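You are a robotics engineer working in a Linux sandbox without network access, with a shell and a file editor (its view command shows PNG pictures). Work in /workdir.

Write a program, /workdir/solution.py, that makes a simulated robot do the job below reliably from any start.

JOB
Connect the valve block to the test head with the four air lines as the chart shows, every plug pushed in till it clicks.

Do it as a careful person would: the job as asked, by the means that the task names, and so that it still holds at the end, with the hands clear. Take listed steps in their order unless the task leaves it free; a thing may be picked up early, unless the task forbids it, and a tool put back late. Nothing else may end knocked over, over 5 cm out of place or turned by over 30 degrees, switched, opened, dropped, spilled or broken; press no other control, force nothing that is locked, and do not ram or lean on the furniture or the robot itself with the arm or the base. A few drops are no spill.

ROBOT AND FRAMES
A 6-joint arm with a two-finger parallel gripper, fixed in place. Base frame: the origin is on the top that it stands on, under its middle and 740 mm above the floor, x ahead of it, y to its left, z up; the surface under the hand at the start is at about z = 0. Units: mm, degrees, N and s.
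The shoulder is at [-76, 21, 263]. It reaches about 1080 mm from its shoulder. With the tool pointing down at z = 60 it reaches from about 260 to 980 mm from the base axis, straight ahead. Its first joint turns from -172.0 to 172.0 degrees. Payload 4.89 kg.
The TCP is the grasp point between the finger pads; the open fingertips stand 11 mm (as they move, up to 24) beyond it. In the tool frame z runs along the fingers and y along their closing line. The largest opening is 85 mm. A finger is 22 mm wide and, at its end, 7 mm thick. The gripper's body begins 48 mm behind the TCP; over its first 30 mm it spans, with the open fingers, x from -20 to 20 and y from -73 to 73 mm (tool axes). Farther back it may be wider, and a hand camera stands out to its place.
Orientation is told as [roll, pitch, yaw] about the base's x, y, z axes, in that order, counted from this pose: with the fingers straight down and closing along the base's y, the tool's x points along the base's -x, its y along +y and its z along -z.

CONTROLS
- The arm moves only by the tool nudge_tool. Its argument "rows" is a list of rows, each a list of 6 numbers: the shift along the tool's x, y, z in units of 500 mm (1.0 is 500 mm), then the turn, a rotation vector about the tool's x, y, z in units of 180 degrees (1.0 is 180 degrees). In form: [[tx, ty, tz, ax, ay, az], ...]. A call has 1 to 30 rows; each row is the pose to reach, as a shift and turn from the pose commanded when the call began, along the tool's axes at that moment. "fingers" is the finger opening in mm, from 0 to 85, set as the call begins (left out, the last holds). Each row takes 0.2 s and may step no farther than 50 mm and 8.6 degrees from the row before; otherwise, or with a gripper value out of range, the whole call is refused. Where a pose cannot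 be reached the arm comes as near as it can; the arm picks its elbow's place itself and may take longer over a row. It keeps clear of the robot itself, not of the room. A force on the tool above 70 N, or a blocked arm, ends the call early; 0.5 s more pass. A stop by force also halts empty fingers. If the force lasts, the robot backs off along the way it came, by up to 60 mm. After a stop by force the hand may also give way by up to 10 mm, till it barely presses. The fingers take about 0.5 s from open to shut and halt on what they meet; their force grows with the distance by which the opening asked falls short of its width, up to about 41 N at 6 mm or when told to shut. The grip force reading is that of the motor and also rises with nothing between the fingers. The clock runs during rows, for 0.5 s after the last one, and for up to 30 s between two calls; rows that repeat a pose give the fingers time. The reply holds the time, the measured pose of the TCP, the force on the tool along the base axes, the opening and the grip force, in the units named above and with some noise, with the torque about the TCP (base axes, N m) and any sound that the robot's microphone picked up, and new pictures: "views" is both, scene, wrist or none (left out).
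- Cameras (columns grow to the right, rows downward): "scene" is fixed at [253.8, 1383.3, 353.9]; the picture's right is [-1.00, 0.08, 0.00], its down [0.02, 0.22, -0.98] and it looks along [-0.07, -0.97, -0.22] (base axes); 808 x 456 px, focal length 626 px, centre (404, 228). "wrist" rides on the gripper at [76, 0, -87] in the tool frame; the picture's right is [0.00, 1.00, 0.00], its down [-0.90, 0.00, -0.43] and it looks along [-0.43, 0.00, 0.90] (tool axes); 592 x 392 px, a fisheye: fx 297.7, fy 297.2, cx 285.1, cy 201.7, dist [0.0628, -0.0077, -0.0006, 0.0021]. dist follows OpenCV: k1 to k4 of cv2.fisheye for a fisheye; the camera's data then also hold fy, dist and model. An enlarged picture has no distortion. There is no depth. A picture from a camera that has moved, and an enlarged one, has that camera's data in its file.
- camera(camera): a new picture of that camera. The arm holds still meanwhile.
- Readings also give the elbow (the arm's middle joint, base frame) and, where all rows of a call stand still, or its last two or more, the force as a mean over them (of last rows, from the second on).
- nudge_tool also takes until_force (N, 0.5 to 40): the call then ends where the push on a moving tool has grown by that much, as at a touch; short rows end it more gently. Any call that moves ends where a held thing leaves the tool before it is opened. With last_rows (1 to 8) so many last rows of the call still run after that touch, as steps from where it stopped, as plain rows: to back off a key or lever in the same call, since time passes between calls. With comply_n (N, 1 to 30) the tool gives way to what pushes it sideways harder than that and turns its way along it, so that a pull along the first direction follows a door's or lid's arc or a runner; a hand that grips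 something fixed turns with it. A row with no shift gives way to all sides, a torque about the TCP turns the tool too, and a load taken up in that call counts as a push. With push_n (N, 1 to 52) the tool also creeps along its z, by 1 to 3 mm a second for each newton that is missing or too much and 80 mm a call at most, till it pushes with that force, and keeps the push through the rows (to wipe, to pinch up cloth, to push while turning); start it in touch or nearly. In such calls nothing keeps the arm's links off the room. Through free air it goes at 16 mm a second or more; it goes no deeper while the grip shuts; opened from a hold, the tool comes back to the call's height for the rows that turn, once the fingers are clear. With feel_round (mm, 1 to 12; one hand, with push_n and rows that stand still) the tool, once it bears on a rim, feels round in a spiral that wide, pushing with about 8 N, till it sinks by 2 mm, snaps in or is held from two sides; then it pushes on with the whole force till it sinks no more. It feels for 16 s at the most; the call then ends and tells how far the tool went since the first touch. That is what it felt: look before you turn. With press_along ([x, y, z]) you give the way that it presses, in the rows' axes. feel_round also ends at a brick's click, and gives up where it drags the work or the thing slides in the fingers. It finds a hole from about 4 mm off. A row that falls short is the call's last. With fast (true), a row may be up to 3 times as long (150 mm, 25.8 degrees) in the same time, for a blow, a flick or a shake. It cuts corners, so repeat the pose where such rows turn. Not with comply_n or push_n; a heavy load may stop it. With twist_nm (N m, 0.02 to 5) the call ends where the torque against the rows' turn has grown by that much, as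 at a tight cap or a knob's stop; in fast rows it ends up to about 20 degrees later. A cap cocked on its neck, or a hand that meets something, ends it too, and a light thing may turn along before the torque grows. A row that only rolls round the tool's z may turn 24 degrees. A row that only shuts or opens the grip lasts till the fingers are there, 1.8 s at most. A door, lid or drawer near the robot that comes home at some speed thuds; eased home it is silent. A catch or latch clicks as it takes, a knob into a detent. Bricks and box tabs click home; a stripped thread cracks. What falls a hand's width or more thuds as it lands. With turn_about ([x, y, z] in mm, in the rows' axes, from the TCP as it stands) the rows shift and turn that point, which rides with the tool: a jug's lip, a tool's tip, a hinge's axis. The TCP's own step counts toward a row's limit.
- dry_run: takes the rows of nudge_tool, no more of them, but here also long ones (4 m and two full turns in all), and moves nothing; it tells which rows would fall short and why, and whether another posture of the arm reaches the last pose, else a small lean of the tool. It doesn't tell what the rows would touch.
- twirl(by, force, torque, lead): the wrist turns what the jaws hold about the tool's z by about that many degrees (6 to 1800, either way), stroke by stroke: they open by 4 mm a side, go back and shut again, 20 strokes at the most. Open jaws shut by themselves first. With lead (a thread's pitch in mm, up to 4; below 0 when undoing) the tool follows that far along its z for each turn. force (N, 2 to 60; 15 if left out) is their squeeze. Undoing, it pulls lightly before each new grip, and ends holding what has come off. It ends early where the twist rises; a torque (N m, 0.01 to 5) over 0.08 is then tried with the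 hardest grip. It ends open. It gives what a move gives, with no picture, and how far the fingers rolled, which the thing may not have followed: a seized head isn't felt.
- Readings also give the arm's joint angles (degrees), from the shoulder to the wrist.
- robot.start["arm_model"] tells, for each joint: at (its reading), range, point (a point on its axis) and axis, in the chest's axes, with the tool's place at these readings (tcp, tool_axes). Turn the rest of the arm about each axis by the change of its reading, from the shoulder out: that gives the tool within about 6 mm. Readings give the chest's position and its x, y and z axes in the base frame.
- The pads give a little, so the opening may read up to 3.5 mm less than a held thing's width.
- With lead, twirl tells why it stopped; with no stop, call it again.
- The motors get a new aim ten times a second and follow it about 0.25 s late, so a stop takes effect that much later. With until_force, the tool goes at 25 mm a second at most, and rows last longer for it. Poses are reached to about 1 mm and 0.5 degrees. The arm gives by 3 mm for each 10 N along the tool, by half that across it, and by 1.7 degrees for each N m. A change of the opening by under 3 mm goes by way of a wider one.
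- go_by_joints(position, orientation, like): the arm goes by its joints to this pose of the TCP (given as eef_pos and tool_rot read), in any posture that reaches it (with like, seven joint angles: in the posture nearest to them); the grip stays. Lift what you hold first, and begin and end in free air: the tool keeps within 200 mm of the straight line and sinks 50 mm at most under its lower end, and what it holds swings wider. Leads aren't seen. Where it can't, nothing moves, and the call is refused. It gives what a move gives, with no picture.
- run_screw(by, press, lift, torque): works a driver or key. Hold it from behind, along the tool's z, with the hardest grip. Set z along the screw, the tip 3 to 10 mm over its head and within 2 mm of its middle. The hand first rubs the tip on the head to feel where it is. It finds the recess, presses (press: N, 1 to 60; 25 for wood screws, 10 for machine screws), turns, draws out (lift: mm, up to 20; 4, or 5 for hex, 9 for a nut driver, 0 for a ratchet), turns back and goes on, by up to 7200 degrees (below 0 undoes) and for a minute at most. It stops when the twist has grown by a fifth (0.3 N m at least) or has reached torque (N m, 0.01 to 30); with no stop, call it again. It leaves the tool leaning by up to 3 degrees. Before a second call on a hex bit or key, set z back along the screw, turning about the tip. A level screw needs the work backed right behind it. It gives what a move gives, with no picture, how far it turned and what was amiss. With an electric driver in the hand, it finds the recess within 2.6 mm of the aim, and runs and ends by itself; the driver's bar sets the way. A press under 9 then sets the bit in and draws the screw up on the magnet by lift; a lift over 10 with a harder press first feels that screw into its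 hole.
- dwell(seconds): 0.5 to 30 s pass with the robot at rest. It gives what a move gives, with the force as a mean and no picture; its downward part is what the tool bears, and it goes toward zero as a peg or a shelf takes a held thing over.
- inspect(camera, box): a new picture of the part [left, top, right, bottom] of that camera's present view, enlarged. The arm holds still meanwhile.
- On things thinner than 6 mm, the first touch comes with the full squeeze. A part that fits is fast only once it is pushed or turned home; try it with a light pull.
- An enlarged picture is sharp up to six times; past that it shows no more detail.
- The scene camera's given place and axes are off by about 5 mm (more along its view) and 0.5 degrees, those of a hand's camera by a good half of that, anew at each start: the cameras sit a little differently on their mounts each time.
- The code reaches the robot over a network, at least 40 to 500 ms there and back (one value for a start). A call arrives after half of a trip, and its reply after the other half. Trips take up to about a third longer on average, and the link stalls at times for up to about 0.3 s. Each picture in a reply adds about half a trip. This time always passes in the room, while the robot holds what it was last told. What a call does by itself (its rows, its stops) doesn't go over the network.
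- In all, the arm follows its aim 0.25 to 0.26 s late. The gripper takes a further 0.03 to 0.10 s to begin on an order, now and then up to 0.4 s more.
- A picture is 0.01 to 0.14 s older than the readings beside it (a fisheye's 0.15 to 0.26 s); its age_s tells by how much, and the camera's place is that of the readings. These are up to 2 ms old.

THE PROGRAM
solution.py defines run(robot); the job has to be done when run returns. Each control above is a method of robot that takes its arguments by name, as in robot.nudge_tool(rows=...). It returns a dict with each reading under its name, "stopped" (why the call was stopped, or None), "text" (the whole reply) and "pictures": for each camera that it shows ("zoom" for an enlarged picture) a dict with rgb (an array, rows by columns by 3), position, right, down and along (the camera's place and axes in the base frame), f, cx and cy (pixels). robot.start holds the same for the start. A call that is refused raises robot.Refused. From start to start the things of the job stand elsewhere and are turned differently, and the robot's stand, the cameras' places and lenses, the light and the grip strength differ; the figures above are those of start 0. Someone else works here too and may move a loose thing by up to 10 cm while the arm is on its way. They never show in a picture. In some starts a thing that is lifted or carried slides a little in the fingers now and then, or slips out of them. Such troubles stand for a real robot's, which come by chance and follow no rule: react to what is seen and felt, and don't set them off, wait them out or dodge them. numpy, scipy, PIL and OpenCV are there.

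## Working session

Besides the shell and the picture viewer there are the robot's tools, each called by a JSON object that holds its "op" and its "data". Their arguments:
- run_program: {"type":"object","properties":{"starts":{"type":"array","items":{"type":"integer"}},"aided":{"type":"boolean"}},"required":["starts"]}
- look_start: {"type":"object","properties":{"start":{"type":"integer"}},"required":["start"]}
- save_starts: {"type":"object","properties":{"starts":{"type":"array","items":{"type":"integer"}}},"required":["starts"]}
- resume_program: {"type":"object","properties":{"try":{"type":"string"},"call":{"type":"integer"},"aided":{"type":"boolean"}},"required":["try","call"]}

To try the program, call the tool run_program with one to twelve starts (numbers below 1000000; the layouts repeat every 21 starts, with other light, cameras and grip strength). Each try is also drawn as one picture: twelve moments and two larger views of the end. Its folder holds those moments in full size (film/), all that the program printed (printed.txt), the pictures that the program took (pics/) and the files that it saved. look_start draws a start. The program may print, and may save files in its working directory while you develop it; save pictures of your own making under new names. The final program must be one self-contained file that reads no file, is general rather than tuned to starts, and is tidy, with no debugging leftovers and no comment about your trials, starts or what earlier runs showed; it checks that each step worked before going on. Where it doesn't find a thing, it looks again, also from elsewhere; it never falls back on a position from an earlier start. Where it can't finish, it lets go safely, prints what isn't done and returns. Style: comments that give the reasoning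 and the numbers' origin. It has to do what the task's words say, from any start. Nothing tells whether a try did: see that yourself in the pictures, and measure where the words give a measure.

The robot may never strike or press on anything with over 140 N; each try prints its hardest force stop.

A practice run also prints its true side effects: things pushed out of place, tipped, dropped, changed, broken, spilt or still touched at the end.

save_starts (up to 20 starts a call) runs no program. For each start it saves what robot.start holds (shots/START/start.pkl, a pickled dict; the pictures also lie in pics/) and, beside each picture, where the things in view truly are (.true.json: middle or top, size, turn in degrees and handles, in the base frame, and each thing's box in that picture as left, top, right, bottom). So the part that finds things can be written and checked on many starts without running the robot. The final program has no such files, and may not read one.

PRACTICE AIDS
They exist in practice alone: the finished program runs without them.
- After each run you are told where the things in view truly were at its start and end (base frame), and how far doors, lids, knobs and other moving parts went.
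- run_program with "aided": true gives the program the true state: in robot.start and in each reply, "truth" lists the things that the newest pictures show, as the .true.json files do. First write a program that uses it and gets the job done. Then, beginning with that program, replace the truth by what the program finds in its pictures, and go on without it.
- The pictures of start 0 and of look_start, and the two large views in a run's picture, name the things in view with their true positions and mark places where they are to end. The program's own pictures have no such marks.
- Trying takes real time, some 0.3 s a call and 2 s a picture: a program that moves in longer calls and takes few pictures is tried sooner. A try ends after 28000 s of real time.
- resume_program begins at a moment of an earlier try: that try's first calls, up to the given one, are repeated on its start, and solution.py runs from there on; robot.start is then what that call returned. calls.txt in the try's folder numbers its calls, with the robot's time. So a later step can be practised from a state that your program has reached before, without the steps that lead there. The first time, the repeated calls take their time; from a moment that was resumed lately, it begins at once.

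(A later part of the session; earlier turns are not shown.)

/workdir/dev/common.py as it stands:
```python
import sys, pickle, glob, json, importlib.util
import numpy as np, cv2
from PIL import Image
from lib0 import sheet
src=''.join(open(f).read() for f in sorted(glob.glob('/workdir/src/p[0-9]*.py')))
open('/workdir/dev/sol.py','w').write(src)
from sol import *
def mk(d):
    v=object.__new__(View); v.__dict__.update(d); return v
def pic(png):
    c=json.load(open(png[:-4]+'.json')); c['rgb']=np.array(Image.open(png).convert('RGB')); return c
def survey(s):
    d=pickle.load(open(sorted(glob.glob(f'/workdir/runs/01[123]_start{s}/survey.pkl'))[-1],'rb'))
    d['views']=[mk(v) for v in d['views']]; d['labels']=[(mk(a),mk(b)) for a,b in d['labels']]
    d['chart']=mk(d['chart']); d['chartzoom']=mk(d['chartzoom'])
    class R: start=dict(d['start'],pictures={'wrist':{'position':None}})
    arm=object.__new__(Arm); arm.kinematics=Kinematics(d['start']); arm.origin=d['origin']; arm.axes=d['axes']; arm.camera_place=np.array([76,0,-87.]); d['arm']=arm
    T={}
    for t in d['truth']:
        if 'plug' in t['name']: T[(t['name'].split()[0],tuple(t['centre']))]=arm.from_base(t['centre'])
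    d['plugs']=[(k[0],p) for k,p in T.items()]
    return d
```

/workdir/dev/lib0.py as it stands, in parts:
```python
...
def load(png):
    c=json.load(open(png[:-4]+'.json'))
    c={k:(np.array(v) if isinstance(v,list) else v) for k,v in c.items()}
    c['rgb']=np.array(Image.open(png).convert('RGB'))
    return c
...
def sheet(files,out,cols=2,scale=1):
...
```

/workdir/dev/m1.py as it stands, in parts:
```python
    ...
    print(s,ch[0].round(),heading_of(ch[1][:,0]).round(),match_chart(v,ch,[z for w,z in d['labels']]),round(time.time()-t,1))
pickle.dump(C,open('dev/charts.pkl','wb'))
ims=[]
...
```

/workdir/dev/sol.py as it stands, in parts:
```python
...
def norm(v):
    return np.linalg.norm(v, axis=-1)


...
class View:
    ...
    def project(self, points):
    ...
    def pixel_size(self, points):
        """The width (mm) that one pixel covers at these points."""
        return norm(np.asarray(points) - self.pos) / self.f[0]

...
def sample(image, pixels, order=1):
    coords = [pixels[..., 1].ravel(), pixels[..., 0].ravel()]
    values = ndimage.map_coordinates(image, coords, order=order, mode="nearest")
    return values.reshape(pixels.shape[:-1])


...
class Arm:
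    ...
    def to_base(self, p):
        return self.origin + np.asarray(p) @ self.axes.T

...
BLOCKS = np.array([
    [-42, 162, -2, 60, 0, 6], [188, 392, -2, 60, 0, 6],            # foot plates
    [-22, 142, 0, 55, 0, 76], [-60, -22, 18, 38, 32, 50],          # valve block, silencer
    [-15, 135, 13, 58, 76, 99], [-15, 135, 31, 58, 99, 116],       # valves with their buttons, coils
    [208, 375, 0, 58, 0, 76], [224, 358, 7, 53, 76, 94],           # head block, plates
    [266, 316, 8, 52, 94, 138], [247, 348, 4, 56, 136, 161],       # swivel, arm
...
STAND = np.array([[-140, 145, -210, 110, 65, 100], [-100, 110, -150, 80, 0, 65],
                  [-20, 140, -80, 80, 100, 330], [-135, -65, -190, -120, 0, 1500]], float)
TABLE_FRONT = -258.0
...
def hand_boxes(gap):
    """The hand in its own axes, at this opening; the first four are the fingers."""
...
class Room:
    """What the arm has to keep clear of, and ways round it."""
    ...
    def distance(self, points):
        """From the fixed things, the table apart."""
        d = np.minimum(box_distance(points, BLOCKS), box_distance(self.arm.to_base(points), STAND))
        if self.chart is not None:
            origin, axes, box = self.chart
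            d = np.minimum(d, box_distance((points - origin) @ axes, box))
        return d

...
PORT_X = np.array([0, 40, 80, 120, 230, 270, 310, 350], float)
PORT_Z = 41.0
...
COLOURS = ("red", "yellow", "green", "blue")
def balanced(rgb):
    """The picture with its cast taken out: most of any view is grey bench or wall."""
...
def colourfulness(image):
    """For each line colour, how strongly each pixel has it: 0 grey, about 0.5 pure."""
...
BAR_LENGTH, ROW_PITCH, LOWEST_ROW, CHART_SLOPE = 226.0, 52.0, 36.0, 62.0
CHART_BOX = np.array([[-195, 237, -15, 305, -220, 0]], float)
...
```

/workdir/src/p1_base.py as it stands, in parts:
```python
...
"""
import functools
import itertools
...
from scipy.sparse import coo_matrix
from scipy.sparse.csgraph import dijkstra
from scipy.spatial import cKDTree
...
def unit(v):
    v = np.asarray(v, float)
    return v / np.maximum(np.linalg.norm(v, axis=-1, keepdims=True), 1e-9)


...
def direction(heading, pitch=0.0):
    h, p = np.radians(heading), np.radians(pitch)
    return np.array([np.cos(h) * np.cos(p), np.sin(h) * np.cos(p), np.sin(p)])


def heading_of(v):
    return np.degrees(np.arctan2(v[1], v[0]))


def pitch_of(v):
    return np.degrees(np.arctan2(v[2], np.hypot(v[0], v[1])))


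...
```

View /workdir/dev/a.png

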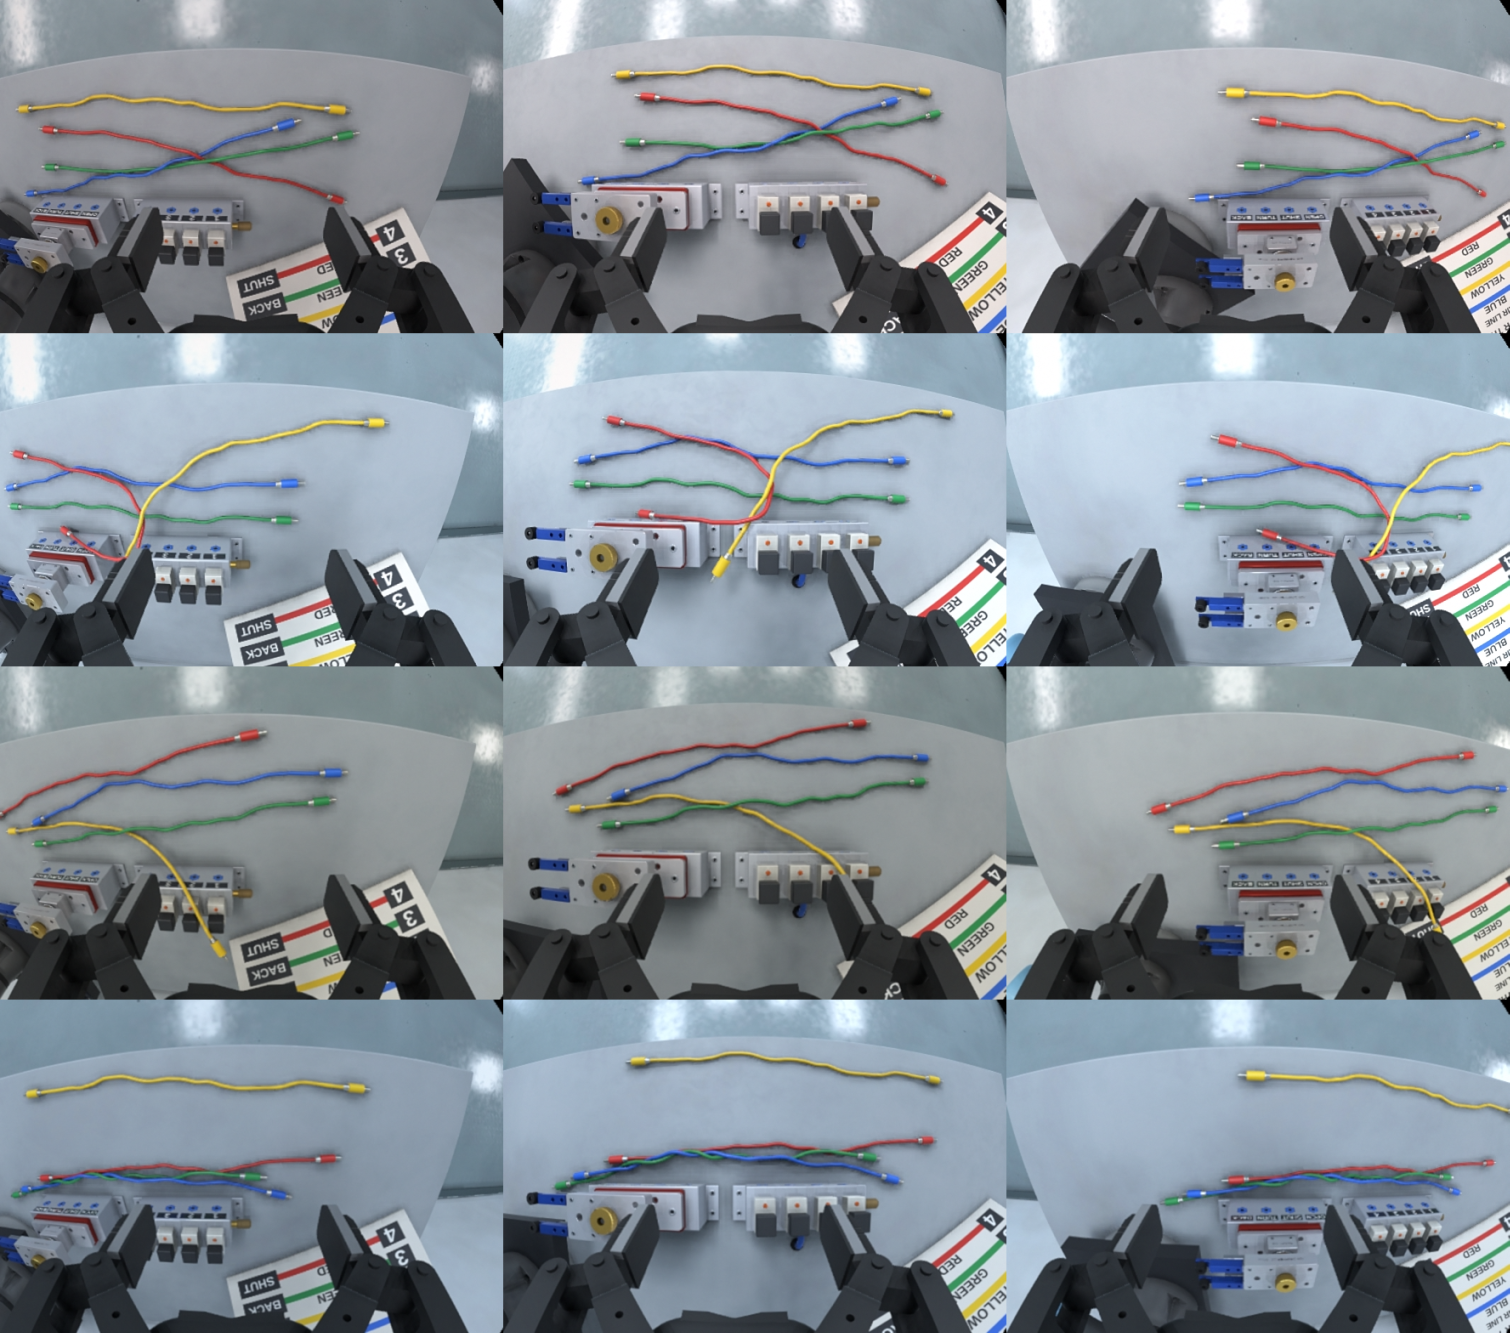

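```bash
cd /workdir; cat > src/p5_lines.py <<'E'


# ---------------------------------------------------------------- finding the lines

# A line, measured from pictures: a 7 mm hose with a plug at each end.  Along a plug's
# axis, from the middle of its coloured body: steel ferrule, body, steel stem.
HOSE_RADIUS, BODY_RADIUS, STEM_RADIUS = 3.5, 7.0, 3.2
FERRULE_END, BODY_HALF, STEM_END = -21.0, 13.0, 26.0
LINE_LENGTH = 545.0  # between the middles of the two bodies


def ray_depth(origin, rays, boxes):
    """How far each ray runs before it meets one of the boxes."""
    depth = np.full(rays.shape[:-1], np.inf, np.float32)
    inverse = (1 / np.where(np.abs(rays) < 1e-6, 1e-6, rays)).astype(np.float32)
    for box in boxes:
        a, b = ((side - origin).astype(np.float32) * inverse for side in (box[::2], box[1::2]))
        near, far = np.minimum(a, b).max(-1), np.maximum(a, b).min(-1)
        depth = np.where((near < far) & (near > 0), np.minimum(depth, near), depth)
    return depth


class Sight:
    """A view of the hand's camera, sorted into the four colours."""

    def __init__(self, view, room, pose, gap):
        self.view = view
        self.cover, self.ridge, self.miss, self.radius = {}, {}, {}, {}
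        strength = colourfulness(cv2.GaussianBlur(balanced(view.rgb), (0, 0), 0.6))
        for colour, value in strength.items():
            strong = value[value > 0.2]
            full = np.clip(np.median(strong), 0.3, 0.6) if len(strong) > 30 else 0.4
            self.cover[colour] = np.clip(value / full, 0, 1)
            inside = ndimage.distance_transform_edt(self.cover[colour] > 0.5)
            smooth = cv2.GaussianBlur(inside, (0, 0), 0.8)
            ridge = (inside > 0) & (smooth > ndimage.maximum_filter(smooth, 3) - 0.3)
            self.ridge[colour] = np.argwhere(ridge)[:, ::-1].astype(float)
            self.radius[colour] = ndimage.maximum_filter(inside, 3)[ridge] - 0.5
            self.miss[colour] = ndimage.distance_transform_edt(~ridge) if ridge.any() else inside + 99
        self.coloured = sum(self.cover.values())
        # How far the camera sees before the hand or a fixed thing is in the way.
        columns, rows = np.meshgrid(*(np.arange(1, n, 4) for n in view.size))
        rays, arm, (p, R) = view.rays(np.dstack([columns, rows])), room.arm, pose
        parts = [ray_depth(view.pos, rays, BLOCKS),
                 ray_depth(arm.to_base(view.pos), rays @ arm.axes.T, STAND),
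                 ray_depth((view.pos - p) @ R, rays @ R, hand_boxes(gap)[:6] + (-3, 3) * 3)]
        origin, axes, box = room.chart
        parts.append(ray_depth((view.pos - origin) @ axes, rays @ axes, box))
        depth = np.minimum(np.min(parts, 0), 5000)
        self.depth = cv2.resize(depth, tuple(view.size), interpolation=cv2.INTER_NEAREST)

    def sees(self, points, pixels):
        return self.view.inside(pixels, 2) & (norm(points - self.view.pos) < sample(self.depth, pixels, 0) + 12)


def cloud(sights, colour, room):
    """Points on the middle of a line, with its radius there.

    Each pixel on the middle of a band of this colour is followed along its ray to the
    height where the other views have such a band too.  Where the views can't tell,
    the line is taken to lie on the table.  Things of the same colour on the blocks or
    the chart come out at their true places and are dropped."""
    heights = np.concatenate([np.arange(HOSE_RADIUS, 20, 1.5), np.arange(21, 185, 3.0), np.arange(-90, 0, 3.0)])
    found = []
    for sight in sights:
        view, pixels = sight.view, sight.ridge[colour]
        rays = view.rays(pixels)
        keep = np.flatnonzero(rays[:, 2] < -0.35)[::max(1, len(pixels) // 900)]
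        pixels, rays, radius = pixels[keep], rays[keep], sight.radius[colour][keep]
        length = (heights - view.pos[2]) / rays[:, 2:]
        points = view.pos + rays[:, None] * length[..., None]
        cost = np.tile(0.35 * (heights > 8) + 0.35 * (heights > 15) + 0.7 * (heights < 0) + 0.004 * np.abs(heights),
                       (len(pixels), 1))
        cost[(length < 40) | ((heights < 0) & (points[..., 1] > TABLE_FRONT))] = np.inf
        cost[length > sample(sight.depth, pixels, 0)[:, None] + 25] = np.inf
        agree, deny = np.zeros(cost.shape), np.zeros(cost.shape)
        for other in sights:
            if other is not sight:
                at = other.view.project(points)
                miss = np.maximum(sample(other.miss[colour], at) - 0.4, 0) * other.view.pixel_size(points)
                covered = sample(other.coloured - other.cover[colour], at, 0) > 0.4
                seen = other.sees(points, at)
                cost += np.where(seen, np.minimum(miss, np.where(covered, 2.5, 6)), 2.5)
                agree += seen & (miss < 2.5)
                deny += seen & ~covered & (miss > 5)
        best = (np.arange(len(pixels)), cost.argmin(1))
        points = points[best]
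        good = np.isfinite(cost[best]) & (deny[best] == 0) & ((agree[best] > 0) | (best[1] == 0))
        good &= (room.distance(points) > 2.0) & (norm(points - (150, -60, 0)) < 750)
        found.append(np.column_stack([points, radius * view.pixel_size(points), agree[best]])[good])
    return np.concatenate(found)
E
cat > dev/m2.py <<'E'
from common import *
import time
C=pickle.load(open('dev/charts.pkl','rb'))
def setup(s):
    d=survey(s); arm=d['arm']; room=Room(arm); room.chart=(C[s][0],C[s][1],CHART_BOX)
    S=[]
    for v in d['views']:
        R=v.axes.T@np.array([[0,1,0],[-.903,0,-.43],[-.43,0,.903]]); p=v.pos-R@(np.array([76,0,-87.])+d['err'][:3]@np.array([[0,1,0],[-.903,0,-.43],[-.43,0,.903]]))
        S.append(Sight(v,room,(p,R),85))
    return d,room,S
RGB=dict(red=(230,0,0),yellow=(200,170,0),green=(0,150,0),blue=(0,60,255))
def canvas():
    im=np.full((420,740,3),255,np.uint8)
    for b in BLOCKS:
        cv2.rectangle(im,top((b[0],b[2],0)),top((b[1],b[3],0)),(190,190,190))
    return im
def top(p): return (int((p[0]+420)*.68),int((170-p[1])*.68))
def side(p): return (int((p[0]+420)*.68),int(410-p[2]*.68))
if __name__=='__main__':
  ims=[]
  for s in map(int,sys.argv[1:]):
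    t=time.time(); d,room,S=setup(s); t1=time.time(); im=canvas()
    for c in COLOURS:
        P=cloud(S,c,room)
        for p in P:
            cv2.circle(im,top(p),1 if p[3]>5 else 0,RGB[c] if p[4]>0 else (255,0,255),-1); cv2.circle(im,side(p),0,RGB[c],-1)
    for c,p in d['plugs']: cv2.circle(im,top(p),10,(0,0,0))
    cv2.putText(im,str(s),(5,20),0,.7,(0,0,0)); ims.append(im); print(round(t1-t,1),round(time.time()-t1,1))
  sheet(ims,'dev/a.png',2)
E
python3 dev/m2.py 0 17 19 9 10 6
```

```text
1.1 0.6
0.7 0.6
0.7 0.6
0.7 0.6
0.7 0.6
0.7 0.7
```

View /workdir/dev/a.png

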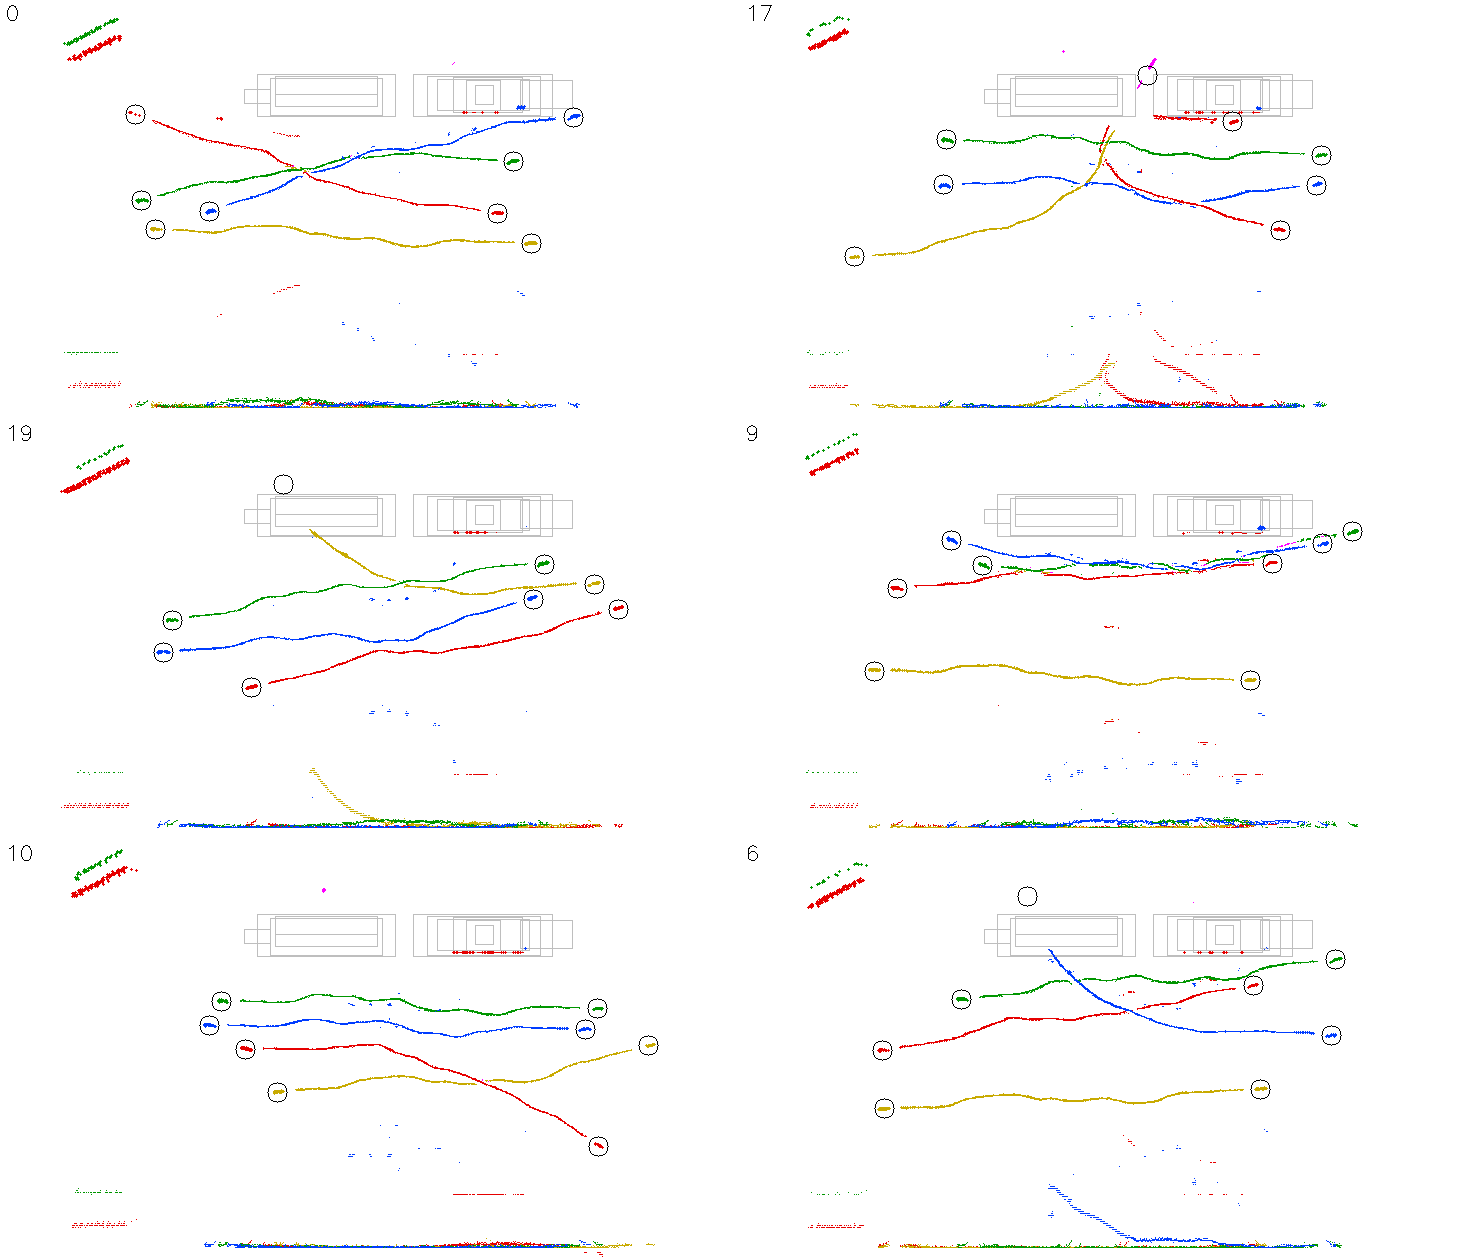

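```bash
cd /workdir; python3 - <<'E'
s=open('src/p5_lines.py').read()
s=s.replace('''

def ray_depth(''','''# Parts of the blocks in the lines' colours (rings, jaws, supply hose; plate, buttons; brass).
LOOKALIKES = {
    "blue": np.array([[x - 11, x + 11, -1, 1, PORT_Z - 11, PORT_Z + 11] for x in PORT_X]
                     + [[342, 426, 6, 56, 128, 168], [45, 75, 55, 100, 0, 50]], float),
    "red": np.array([[220, 362, 3, 57, 73, 88], [-8, 128, 17, 29, 95, 100]], float),
    "yellow": np.array([[-64, -22, 15, 41, 29, 53], [275, 309, 13, 48, 161, 180], [268, 314, 8, 52, 118, 138]], float),
    "green": np.zeros((0, 6))}
CHART_BARS = np.array([[-125, 125, LOWEST_ROW - 18, LOWEST_ROW + 3 * ROW_PITCH + 18, -1, 1]])


def ray_depth(''',1)
s=s.replace('''        self.view = view
        self.cover,''','''        self.view = view
        origin, axes, box = room.chart
        self.cover,''')
s=s.replace('''            self.ridge[colour] = np.argwhere(ridge)[:, ::-1].astype(float)
''','''            rays = view.rays(np.argwhere(ridge)[:, ::-1])
            ridge[ridge] = np.isinf(np.minimum(ray_depth(view.pos, rays, LOOKALIKES[colour]),
                                               ray_depth((view.pos - origin) @ axes, rays @ axes, CHART_BARS)))
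            self.ridge[colour] = np.argwhere(ridge)[:, ::-1].astype(float)
''')
s=s.replace('''hand_boxes(gap)[:6] + (-3, 3) * 3)]
        origin, axes, box = room.chart
        parts.append(ray_depth((view.pos - origin) @ axes, rays @ axes, box))
''','''hand_boxes(gap)[:6] + (-3, 3) * 3),
                 ray_depth((view.pos - origin) @ axes, rays @ axes, box)]
''')
s=s.replace("sample(other.coloured - other.cover[colour], at, 0) > 0.4","sample(other.coloured, at, 0) > 0.4")
s=s.replace("good &= (room.distance(points) > 2.0) & (norm(points - (150, -60, 0)) < 750)","good &= (room.distance(points) > -3.0) & (norm(points - (150, -60, 0)) < 750)")
s=s.replace('''the line is taken to lie on the table.  Things of the same colour on the blocks or
    the chart come out at their true places and are dropped."""''','''the line is taken to lie on the table."""''')
s+='''

def outline(view, pixels, middle, axis, rear, front):
    """The pixels' distances from the outline of a round part, below 0 inside it; rear
    and front are the places along the axis and the radii of its two ends."""
    across = unit(np.cross(axis, view.pos - middle))
    angles = np.linspace(0, 2 * np.pi, 20, endpoint=False)[:, None]
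    circle = np.cos(angles) * across + np.sin(angles) * np.cross(axis, across)
    rim = view.project(np.concatenate([middle + at * axis + radius * circle for at, radius in (rear, front)]))
    rim = rim[cv2.convexHull(rim.astype(np.float32), returnPoints=False)[:, 0]]
    normals = unit((np.roll(rim, -1, 0) - rim) @ [[0, -1], [1, 0]])
    return (pixels @ normals.T - (normals * rim).sum(1)).max(1)


def drawn_plug(view, pixels, middle, axis, blur):
    """How much of each pixel the coloured parts of a plug and its hose would cover."""
    def part(rear, front):
        return 0.5 - 0.5 * np.tanh(outline(view, pixels, middle, axis, rear, front) / blur)

    body = part((-BODY_HALF, BODY_RADIUS), (BODY_HALF, BODY_RADIUS))
    hose = part((FERRULE_END - 15, HOSE_RADIUS), (FERRULE_END, HOSE_RADIUS))
    ahead = (view.pos - middle) @ axis
    if ahead < -BODY_HALF:
        return np.maximum(body * (1 - part((FERRULE_END, 4.0), (-BODY_HALF, 5.8))), hose)
    return np.maximum(body, hose) * (1 - (ahead > BODY_HALF) * part((BODY_HALF, STEM_RADIUS), (STEM_END, STEM_RADIUS)))


@dataclasses.dataclass
class Plug:
    middle: np.ndarray  # of the body
    axis: np.ndarray  # toward the stem
    misfit: float = 0.0  # the share of its outline's area that the pictures contradict
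    views: int = 0


def fit_plug(sights, colour, middle, axis):
    """The plug near this guess whose outline best fits all the views; None if unseen."""
    x = np.array([*middle, heading_of(axis), pitch_of(axis)])
    for soft in (1.5, 0.5):
        areas = []
        for sight in sights:
            view, size = sight.view, sight.view.pixel_size(x[:3])
            at = view.project(x[:3])
            ticks = np.arange(-24, 24.1, max(size, 1.2)) / size
            pixels = at + np.stack(np.meshgrid(ticks, ticks), -1).reshape(-1, 2)
            pixels = pixels[norm(pixels - at) * size < 24]
            cover = sample(sight.cover[colour], pixels)
            free = sight.sees(x[:3], pixels) & (sample(sight.coloured, pixels) - cover < 0.3)
            if free[norm(pixels - at) * size < 13].mean() > 0.5:
                areas.append((view, pixels[free], cover[free], np.hypot(1.2, soft / size)))
        if not areas:
            return None

        def drawn(x):
            return np.concatenate([drawn_plug(view, pixels, x[:3], direction(*x[3:]), blur)
                                   for view, pixels, _, blur in areas])

        seen, guess = np.concatenate([area[2] for area in areas]), x
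        # The weak pull toward the guess settles what a single view leaves open.
        x = least_squares(lambda x: np.append(drawn(x) - seen, (x - guess) * (0.02, 0.02, 0.1, 0.005, 0.03)), x,
                          x_scale=(1, 1, 1, 4, 4), loss="soft_l1", f_scale=0.3, max_nfev=12, ftol=2e-3).x
    model = drawn(x)
    return Plug(x[:3], direction(*x[3:]), np.sum(np.abs(model - seen) > 0.5) / max(model.sum(), 1), len(areas))


def clusters(points, link):
    """The indices of each group of points that hang together by links this long."""
    pairs = cKDTree(points).query_pairs(link, output_type="ndarray")
    graph = coo_matrix((np.ones(len(pairs)), pairs.T), (len(points),) * 2)
    count, labels = connected_components(graph, directed=False)
    return [np.flatnonzero(labels == k) for k in range(count)]


def thinned(points, step):
    """The points averaged in cells of this size."""
    _, cell = np.unique(np.round(points / step), axis=0, return_inverse=True)
    return np.column_stack([np.bincount(cell.ravel(), c) for c in points.T]) / np.bincount(cell.ravel())[:, None]


class Line:
    """One line as some views show it: points along it and its plugs."""

    def __init__(self, sights, colour, room, near=None):
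        self.colour, self.points, self.plugs = colour, np.zeros((0, 3)), []
        found = cloud(sights, colour, room)
        # Chance matches are specks, while a line is long; crossings and ferrules leave gaps.
        pieces = clusters(found[:, :3], 9.0) if len(found) else []
        long = [k for k in pieces if norm(np.ptp(found[k, :3], axis=0)) > 30]
        if not long:
            return
        reach = cKDTree(found[np.concatenate(long), :3]).query(found[:, :3])[0]
        found = found[np.concatenate([k for k in pieces if len(k) > 3 and reach[k].min() < 45])]
        self.points = thinned(found[:, :3], 3.0)
        thick = found[found[:, 3] > 5.0, :3]
        for k in sorted(clusters(thick, 12.0), key=len, reverse=True)[:5] if len(thick) else []:
            middle = np.median(thick[k], 0)
            d = norm(self.points - middle)
            hose = self.points[(d > 18) & (d < 42)]
            if len(k) < 3 or (near is not None and norm(middle - near) > 130):
                continue
            if not len(hose) or any(norm(middle - plug.middle) < 22 for plug in self.plugs):
                continue
            # Its own hose may also pass by the plug: try each piece as the one that enters it.
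            fits = [fit_plug(sights, colour, middle, unit(middle - hose[j].mean(0))) for j in clusters(hose, 12.0)[:3]]
            fits = [plug for plug in fits if plug is not None and plug.misfit < 0.3]
            self.plugs += sorted(fits, key=lambda plug: plug.misfit)[:1]
        self.plugs = sorted(self.plugs, key=lambda plug: plug.misfit)[:2]
'''
open('src/p5_lines.py','w').write(s)
s=open('src/p1_base.py').read()
s=s.replace('import functools','import dataclasses\nimport functools').replace('import dijkstra','import connected_components, dijkstra')
open('src/p1_base.py','w').write(s)
E
cat > dev/m3.py <<'E'
from m2 import *
ims=[]
for s in (map(int,sys.argv[1:]) if len(sys.argv)>1 else range(21)):
    d,room,S=setup(s); t1=time.time(); im=canvas(); out=[]
    for c in COLOURS:
        L=Line(S,c,room)
        for p in L.points: cv2.circle(im,top(p),0,RGB[c],-1); cv2.circle(im,side(p),0,RGB[c],-1)
        T=[p for k,p in d['plugs'] if k==c]
        for P in L.plugs:
            cv2.arrowedLine(im,top(P.middle-13*P.axis),top(P.middle+26*P.axis),RGB[c],2)
            e=min((P.middle+2.5*P.axis-t for t in T),key=norm)
            out.append(f"{c[0]}:{norm(e[:2]):.1f},{e[2]:+.1f},p{pitch_of(P.axis):.0f},m{P.misfit:.2f}/{P.views}")
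        if len(L.plugs)<2: out.append(c.upper()+'-MISSING')
    print(s,' '.join(out),round(time.time()-t1,1))
    for c,p in d['plugs']: cv2.circle(im,top(p),10,(0,0,0))
    cv2.putText(im,str(s),(5,20),0,.7,(0,0,0)); ims.append(im)
sheet(ims[:6],'dev/a.png',2)
E
python3 dev/m3.py
```

```text
0 r:1.2,+0.1,p2,m0.00/3 r:1.5,-0.2,p5,m0.00/2 y:1.7,+0.4,p3,m0.00/3 y:0.9,+1.0,p7,m0.02/3 g:1.9,+0.3,p1,m0.00/3 g:0.6,+0.5,p7,m0.00/3 b:1.6,+0.7,p3,m0.00/3 b:0.8,+0.9,p3,m0.00/3 7.9
1 r:1.0,+0.2,p3,m0.00/2 r:0.7,+1.9,p5,m0.00/3 y:0.9,+2.2,p6,m0.00/3 y:1.1,+0.5,p2,m0.01/3 g:1.0,+0.5,p0,m0.00/3 g:1.3,+1.8,p4,m0.00/3 b:0.7,+1.3,p3,m0.00/3 b:2.0,-0.2,p2,m0.00/2 3.6
2 r:1.8,+1.6,p2,m0.00/3 r:2.0,+0.1,p5,m0.00/2 y:0.4,+1.5,p3,m0.01/3 y:2.0,+1.6,p4,m0.02/3 g:1.5,+1.9,p2,m0.00/2 g:1.3,+2.3,p3,m0.01/3 b:1.1,+1.8,p4,m0.00/3 b:1.7,+1.6,p4,m0.00/3 7.1
3 r:1.0,+0.3,p4,m0.00/3 r:0.3,+1.2,p4,m0.00/3 y:0.8,+0.7,p6,m0.00/2 y:0.9,+0.9,p7,m0.01/3 g:1.4,+0.8,p3,m0.00/3 g:2.1,+0.5,p3,m0.12/3 b:1.5,+1.0,p3,m0.00/3 b:1.0,-0.2,p6,m0.00/2 4.7
4 r:0.4,-0.2,p1,m0.00/3 r:1.3,+1.1,p5,m0.00/3 y:1.0,-0.4,p5,m0.00/2 y:1.0,+1.7,p5,m0.01/3 g:1.0,+1.1,p3,m0.00/3 g:1.2,-0.0,p2,m0.00/3 b:0.6,+0.4,p7,m0.00/3 b:1.4,+0.9,p5,m0.00/2 5.5
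5 r:1.5,-1.4,p3,m0.00/3 r:2.8,+3.9,p4,m0.00/2 y:2.8,+3.9,p5,m0.00/2 y:1.6,+0.6,p7,m0.04/3 g:1.6,-2.3,p2,m0.00/3 g:2.9,+1.7,p1,m0.02/3 b:4.1,+3.0,p5,m0.00/2 b:2.9,-0.2,p4,m0.03/3 10.2
6 r:0.6,-0.2,p4,m0.00/3 r:0.5,+0.5,p3,m0.00/3 y:0.4,+0.3,p3,m0.00/3 y:0.9,-0.3,p7,m0.00/2 g:0.6,-0.2,p2,m0.00/3 g:0.8,+0.1,p3,m0.00/3 b:0.8,+0.1,p1,m0.00/3 BLUE-MISSING 9.6
7 r:0.9,+1.0,p2,m0.00/3 r:1.2,+1.3,p4,m0.00/2 y:0.6,+1.4,p5,m0.00/2 y:1.5,+1.5,p4,m0.00/3 g:0.7,+0.5,p2,m0.00/3 g:0.2,+1.1,p3,m0.00/3 b:0.8,+0.9,p3,m0.00/3 b:0.9,+0.9,p4,m0.00/3 7.4
8 r:0.8,+1.4,p4,m0.00/3 r:2.9,-0.9,p5,m0.00/2 y:0.5,+2.7,p7,m0.00/2 y:2.0,+1.8,p5,m0.06/3 g:3.2,-0.1,p3,m0.00/3 GREEN-MISSING b:1.9,+0.4,p3,m0.00/3 BLUE-MISSING 9.9
9 r:1.3,+0.2,p4,m0.00/3 r:0.4,+0.8,p5,m0.00/3 y:2.0,-0.2,p7,m0.00/2 y:0.5,+0.7,p6,m0.01/3 g:1.3,+0.0,p-3,m0.00/3 g:1.3,+0.1,p4,m0.01/3 b:1.9,+0.0,p4,m0.00/3 b:1.0,+0.5,p-2,m0.01/3 13.9
10 r:1.5,+0.9,p4,m0.00/3 r:0.8,+1.1,p-14,m0.00/2 y:1.3,+1.6,p5,m0.00/2 y:1.0,+1.4,p5,m0.00/3 g:2.1,+1.0,p3,m0.00/3 g:1.3,+1.2,p3,m0.00/3 b:0.8,+1.0,p3,m0.00/3 b:0.6,+1.0,p3,m0.00/3 4.1
11 r:0.9,+0.8,p2,m0.00/3 r:0.8,+0.8,p4,m0.00/3 y:0.4,+0.9,p2,m0.00/3 y:1.0,+0.9,p6,m0.00/2 g:1.3,+0.5,p1,m0.00/3 g:1.0,+0.7,p3,m0.00/3 b:1.0,+0.9,p3,m0.00/3 b:1.1,+0.6,p3,m0.00/3 4.3
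12 r:1.7,+1.7,p4,m0.00/3 r:1.0,+0.4,p2,m0.00/3 y:0.4,+1.7,p7,m0.00/3 y:1.5,+1.3,p3,m0.01/3 g:0.5,+1.3,p4,m0.00/3 g:0.9,+0.1,p2,m0.00/3 b:1.2,+1.8,p6,m0.00/2 b:1.0,+0.6,p4,m0.00/3 10.0
13 r:0.4,-1.2,p3,m0.00/3 r:1.7,+1.6,p2,m0.00/3 y:2.1,+3.2,p5,m0.00/2 y:0.8,+0.9,p6,m0.05/3 g:1.5,+1.9,p2,m0.00/3 g:1.1,-0.2,p2,m0.00/3 b:2.1,+1.7,p3,m0.00/3 b:1.4,-1.5,p4,m0.00/2 8.5
14 r:2.1,+1.1,p3,m0.00/3 r:1.5,-0.2,p2,m0.00/3 y:0.5,-0.7,p6,m0.00/2 y:2.2,+1.5,p7,m0.01/3 g:1.7,-0.4,p-1,m0.00/3 g:2.0,+0.9,p3,m0.00/3 b:1.0,-0.1,p1,m0.00/3 b:1.8,+0.9,p4,m0.00/3 5.0
15 r:0.8,+0.1,p2,m0.00/3 r:1.0,+1.2,p5,m0.00/3 y:0.9,+1.2,p6,m0.00/3 y:0.9,-0.1,p3,m0.00/3 g:0.7,+0.1,p1,m0.00/3 g:0.8,+0.9,p3,m0.00/3 b:1.6,+1.9,p4,m0.00/3 b:1.4,+0.4,p2,m0.00/3 7.9
16 r:0.6,+1.9,p4,m0.00/3 r:1.7,+1.2,p4,m0.00/3 y:1.3,+1.3,p4,m0.00/2 y:0.8,+2.0,p5,m0.00/3 g:1.3,+1.1,p2,m0.00/3 g:1.1,+2.0,p3,m0.00/2 b:1.3,+1.2,p2,m0.00/3 b:0.7,+1.8,p4,m0.00/3 3.7
17 r:1.2,+0.2,p5,m0.00/3 r:0.9,+1.2,p-26,m0.00/3 y:0.5,+1.6,p6,m0.01/2 y:3.5,+24.6,p23,m0.01/1 g:0.6,+0.9,p3,m0.00/3 g:1.7,-0.1,p1,m0.00/3 b:1.2,+0.9,p3,m0.00/3 b:2.1,-0.3,p1,m0.00/3 7.4
18 r:1.2,-0.7,p7,m0.00/2 r:0.6,+1.4,p5,m0.00/3 y:0.5,+0.9,p7,m0.00/3 y:1.3,+1.3,p7,m0.01/3 g:0.9,+0.3,p4,m0.00/3 g:0.1,-0.2,p1,m0.00/3 b:0.8,+1.4,p4,m0.00/3 b:0.7,-0.5,p2,m0.00/3 9.1
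19 r:2.0,+1.7,p4,m0.00/3 r:1.9,+0.2,p4,m0.00/2 y:2.1,+1.2,p5,m0.00/3 y:75.1,-40.8,p54,m0.14/1 g:2.2,+1.0,p1,m0.00/3 g:1.7,+1.7,p3,m0.00/3 b:2.1,+1.6,p4,m0.00/3 b:2.3,+0.9,p2,m0.00/3 15.0
20 r:0.4,+1.3,p3,m0.00/3 r:0.3,+1.0,p4,m0.00/2 y:0.7,+1.2,p3,m0.00/2 y:0.9,+1.1,p5,m0.00/3 g:0.5,+0.6,p2,m0.00/3 g:0.2,+0.7,p3,m0.00/3 b:0.7,+0.8,p6,m0.00/3 b:0.9,+1.1,p6,m0.00/3 8.1
```

```bash
cd /workdir; export OMP_NUM_THREADS=1 OPENBLAS_NUM_THREADS=1; python3 dev/m3.py 8 19; cp dev/a.png dev/b.png; cat > dev/m1.py <<'E'
from m2 import *
d,room,S=setup(8); ims=[]
for c,p in d['plugs']:
    if c in('green','blue') and p[0]>100:
        print(c,p)
        for s in S:
            at=s.view.project(p).round().astype(int); 
            def crop(i): return cv2.resize(cv2.getRectSubPix(i,(60,40),(float(at[0]),float(at[1]))),None,fx=4,fy=4,interpolation=cv2.INTER_NEAREST)
            m=np.dstack([s.cover[c]*255,(s.miss[c]==0)*255,s.cover[c]*255]).astype(np.uint8)
            ims+=[crop(s.view.rgb),crop(m)]
        P=cloud(S,c,room); print(P[norm(P[:,:3]-p)<14].round(1)[:12])
sheet(ims,'dev/a.png',6)
E
python3 dev/m1.py
```

```text
8 r:0.8,+1.4,p4,m0.00/3 r:2.9,-0.9,p5,m0.00/2 y:0.5,+2.7,p7,m0.00/2 y:2.0,+1.8,p5,m0.06/3 g:3.2,-0.1,p3,m0.00/3 GREEN-MISSING b:1.9,+0.4,p3,m0.00/3 BLUE-MISSING 10.0
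19 r:2.0,+1.7,p4,m0.00/3 r:1.9,+0.2,p4,m0.00/2 y:2.1,+1.2,p5,m0.00/3 y:75.1,-40.8,p54,m0.14/1 g:2.2,+1.0,p1,m0.00/3 g:1.7,+1.7,p3,m0.00/3 b:2.1,+1.6,p4,m0.00/3 b:2.3,+0.9,p2,m0.00/3 21.1
blue [475.13901557 -51.65821127   7.        ]
[[478.4 -52.7  11.    8.4   2. ]
 [479.4 -51.1   8.    8.5   2. ]
 [479.6 -50.6  11.    8.5   2. ]
 [480.6 -49.    8.    8.5   2. ]
 [472.1 -52.6  11.    7.7   2. ]
 [478.7 -51.4   8.    7.8   2. ]
 [476.6 -51.3   8.    7.8   2. ]
 [475.8 -51.4   6.5   7.8   1. ]
 [480.8 -49.9   8.    7.9   2. ]
 [478.7 -49.8   8.    7.8   2. ]
 [477.8 -49.9   6.5   7.8   2. ]
 [483.3 -48.6   5.    7.9   2. ]]
green [374.05640231 -24.96916302   7.        ]
[[380.4 -24.4   6.5   8.1   2. ]
 [379.4 -23.5   5.    8.2   2. ]
 [376.8 -23.6   5.    8.1   2. ]
 [379.6 -23.2   8.    8.1   2. ]
 [371.1 -26.5   9.5   7.5   2. ]
 [369.5 -26.5   9.5   7.    2. ]
 [377.1 -25.2   8.    7.1   2. ]
 [375.4 -25.1   8.    7.5   2. ]
 [373.7 -25.1   8.    7.5   2. ]
 [372.  -25.1   8.    7.5   2. ]
 [370.3 -25.1   8.    7.    2. ]
 [380.5 -23.8   8.    7.1   2. ]]
```

View /workdir/dev/a.png

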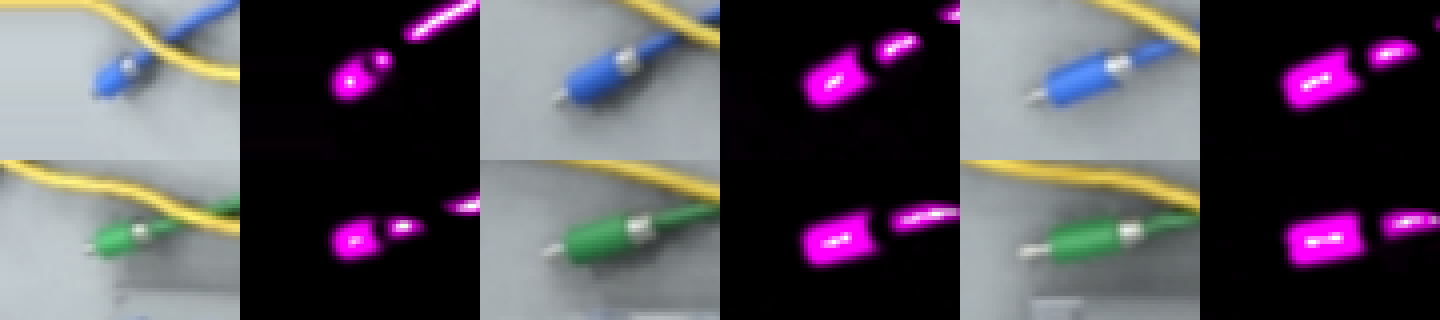

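```bash
cd /workdir; python3 - <<'E'
s=open('src/p5_lines.py').read()
a=s.index("        pieces = clusters(found[:, :3], 9.0)")
b=s.index("        self.points = thinned(found")
s=s[:a]+'''        for link, least in ((9.0, 2.5), (45.0, 40.0)):
            keep = [k for k in clusters(found[:, :3], link) if len(k) > 3 and norm(np.ptp(found[k, :3], axis=0)) > least]
            if not keep:
                return
            found = found[np.concatenate(keep)]
'''+s[b:]
s=s.replace('''    pairs = cKDTree(points).query_pairs(link, output_type="ndarray")
    graph = coo_matrix((np.ones(len(pairs)), pairs.T), (len(points),) * 2)
    count, labels = connected_components(graph, directed=False)
    return [np.flatnonzero(labels == k) for k in range(count)]
''','''    if not len(points):
        return []
    pairs = cKDTree(points).query_pairs(link, output_type="ndarray")
    graph = coo_matrix((np.ones(len(pairs)), pairs.T), (len(points),) * 2)
    count, labels = connected_components(graph, directed=False)
    return [np.flatnonzero(labels == k) for k in range(count)]
''').replace("[:5] if len(thick) else []:","[:5]:")
open('src/p5_lines.py','w').write(s)
E
python3 -m cProfile -s tottime dev/m3.py 8 | head -25; uptime
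```

```text
8 r:0.8,+1.4,p4,m0.00/3 r:2.9,-0.9,p5,m0.00/2 y:0.5,+2.7,p7,m0.00/2 y:2.0,+1.8,p5,m0.06/3 g:3.2,-0.1,p3,m0.00/3 g:0.2,+1.2,p3,m0.00/3 b:1.9,+0.4,p3,m0.00/3 b:1.2,+1.4,p4,m0.00/3 16.4
         3256126 function calls (3238458 primitive calls) in 20.670 seconds

   Ordered by: internal time

   ncalls  tottime  percall  cumtime  percall filename:lineno(function)
    11154    3.113    0.000   13.452    0.001 sol.py:906(outline)
    47943    1.894    0.000    1.894    0.000 {method 'reduce' of 'numpy.ufunc' objects}
    22308    1.384    0.000    4.159    0.000 numeric.py:1556(cross)
    11262    1.105    0.000    1.516    0.000 sol.py:123(project)
   145039    1.056    0.000    1.597    0.000 numeric.py:1420(normalize_axis_tuple)
    11154    0.702    0.000    0.922    0.000 numeric.py:1219(roll)
    66935    0.684    0.000    2.483    0.000 numeric.py:1482(moveaxis)
    11154    0.499    0.000    0.499    0.000 {convexHull}
    11154    0.482    0.000    0.739    0.000 function_base.py:26(linspace)
    23825    0.471    0.000    0.904    0.000 _linalg.py:2623(norm)
       24    0.465    0.019    0.465    0.019 {built-in method scipy.ndimage._nd_image.euclidean_feature_transform}
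    22322    0.434    0.000    1.227    0.000 sol.py:33(unit)
    11532    0.409    0.000    0.409    0.000 sol.py:119(_stretch)
    11154    0.377    0.000   13.829    0.001 sol.py:920(part)
      527    0.305    0.001    0.305    0.001 {built-in method marshal.loads}
      336    0.296    0.001    0.296    0.001 {built-in method scipy.ndimage._nd_image.geometric_transform}
   100/97    0.275    0.003    0.292    0.003 {built-in method _imp.create_dynamic}
    69294    0.271    0.000    0.271    0.000 {method 'astype' of 'numpy.ndarray' objects}
     3718    0.198    0.000   14.027    0.004 sol.py:918(drawn_plug)
 18:45:32 up 45 min,  0 users,  load average: 0.88, 0.77, 0.50
```

```bash
cd /workdir; python3 - <<'E'
s=open('src/p5_lines.py').read()
a=s.index("def outline(")
b=s.index("@dataclasses.dataclass\nclass Plug")
s=s[:a]+'''class Passing:
    """How rays pass an axis: how far beside it, and where along it."""

    def __init__(self, origins, rays, middle, axis):
        start = origins - middle
        self.ahead, self.cos = start @ axis, rays @ axis
        self.sin = np.sqrt(np.maximum(1 - self.cos ** 2, 1e-4))
        self.along = (self.ahead - self.cos * (start * rays).sum(-1)) / self.sin ** 2
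        self.beside = np.abs((start * (rays @ np.cross(axis, np.eye(3)))).sum(-1)) / self.sin

    def outside(self, rear, front, radius):
        """By how much (mm) each ray misses this round piece on the axis; below 0 for a hit."""
        bulge = np.abs(self.cos) * np.sqrt(np.maximum(radius ** 2 - self.beside ** 2, 0))
        beyond = (np.abs(self.along - (rear + front) / 2) - (front - rear) / 2) * self.sin - bulge
        return np.maximum(self.beside - radius, beyond)


def drawn_plug(origins, rays, middle, axis, blur):
    """How much of each ray's pixel the coloured parts of a plug and its hose would cover."""
    passing = Passing(origins, rays, middle, axis)
    hose, ferrule, body, stem = (0.5 - 0.5 * np.tanh(passing.outside(*part) / blur) for part in (
        (FERRULE_END - 15, FERRULE_END, HOSE_RADIUS), (FERRULE_END, -BODY_HALF, FERRULE_RADIUS),
        (-BODY_HALF, BODY_HALF, BODY_RADIUS), (BODY_HALF, STEM_END, STEM_RADIUS)))
    body = body * (1 - ferrule * (passing.ahead < -BODY_HALF)) * (1 - stem * (passing.ahead > BODY_HALF))
    return np.maximum(body, hose)


'''+s[b:]
s=s.replace("HOSE_RADIUS, BODY_RADIUS, STEM_RADIUS = 3.5, 7.0, 3.2","HOSE_RADIUS, FERRULE_RADIUS, BODY_RADIUS, STEM_RADIUS = 3.5, 5.0, 7.0, 3.2")
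s=s.replace('''                areas.append((view, pixels[free], cover[free], np.hypot(1.2, soft / size)))
''','''                rays = view.rays(pixels[free])
                areas.append((view.pos + 0 * rays, rays, cover[free], np.full(len(rays), np.hypot(1.2 * size, soft))))
''')
s=s.replace('''
        def drawn(x):
            return np.concatenate([drawn_plug(view, pixels, x[:3], direction(*x[3:]), blur)
                                   for view, pixels, _, blur in areas])

        seen, guess = np.concatenate([area[2] for area in areas]), x
''','''        (origins, rays, seen, blur), guess = map(np.concatenate, zip(*areas)), x

        def drawn(x):
            return drawn_plug(origins, rays, x[:3], direction(*x[3:]), blur)

''')
open('src/p5_lines.py','w').write(s)
E
python3 dev/m3.py 0 5 8 9 10 17 19
```

```text
0 r:1.2,+0.2,p1,m0.00/3 r:1.6,-0.3,p5,m0.00/2 y:1.7,+0.7,p3,m0.00/3 y:0.9,+1.0,p6,m0.01/3 g:1.9,+0.4,p1,m0.00/3 g:0.5,+0.6,p7,m0.00/3 b:1.7,+0.8,p2,m0.00/3 b:0.8,+1.1,p2,m0.00/3 3.0
5 r:1.4,-1.3,p2,m0.00/3 r:2.8,+3.9,p4,m0.00/2 y:2.8,+3.9,p4,m0.00/2 y:1.5,+0.7,p6,m0.03/3 g:1.5,-2.2,p1,m0.00/3 g:3.0,+1.8,p1,m0.02/3 b:4.1,+2.9,p4,m0.00/2 b:2.9,-0.1,p3,m0.03/3 3.2
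8 r:0.8,+1.5,p3,m0.00/3 r:3.0,-1.0,p4,m0.00/2 y:0.5,+2.7,p5,m0.00/2 y:2.0,+1.8,p4,m0.05/3 g:3.2,-0.0,p2,m0.00/3 g:0.3,+1.3,p2,m0.00/3 b:1.8,+0.5,p2,m0.00/3 b:1.3,+1.3,p3,m0.00/3 2.9
9 r:1.3,+0.4,p3,m0.00/3 r:0.4,+0.8,p5,m0.00/3 y:2.0,-0.2,p5,m0.00/2 y:0.6,+0.8,p6,m0.01/3 g:1.2,+0.0,p-4,m0.00/3 g:1.5,+0.0,p3,m0.01/3 b:1.9,+0.0,p3,m0.00/3 b:1.1,+0.4,p-3,m0.00/3 3.2
10 r:1.5,+1.0,p3,m0.00/3 r:0.9,+1.1,p-15,m0.00/2 y:1.4,+1.5,p4,m0.00/2 y:1.0,+1.4,p4,m0.00/3 g:2.0,+1.1,p2,m0.00/3 g:1.4,+1.3,p2,m0.00/3 b:0.8,+1.0,p3,m0.00/3 b:0.7,+1.1,p2,m0.00/3 1.6
17 r:1.3,+0.2,p5,m0.00/3 r:1.0,+1.1,p-26,m0.00/3 y:0.5,+1.5,p4,m0.00/2 y:3.5,+24.4,p22,m0.01/1 g:0.6,+0.9,p2,m0.00/3 g:1.7,-0.1,p1,m0.00/3 b:1.1,+0.9,p2,m0.00/3 b:2.1,-0.3,p1,m0.00/3 2.1
19 r:2.0,+1.9,p4,m0.00/3 r:2.0,+0.2,p4,m0.00/2 y:2.1,+1.2,p4,m0.00/3 y:76.4,-43.4,p55,m0.14/1 g:2.1,+1.0,p0,m0.00/3 g:1.7,+1.8,p2,m0.00/3 b:2.2,+1.6,p3,m0.00/3 b:2.2,+1.0,p1,m0.00/3 4.2
```

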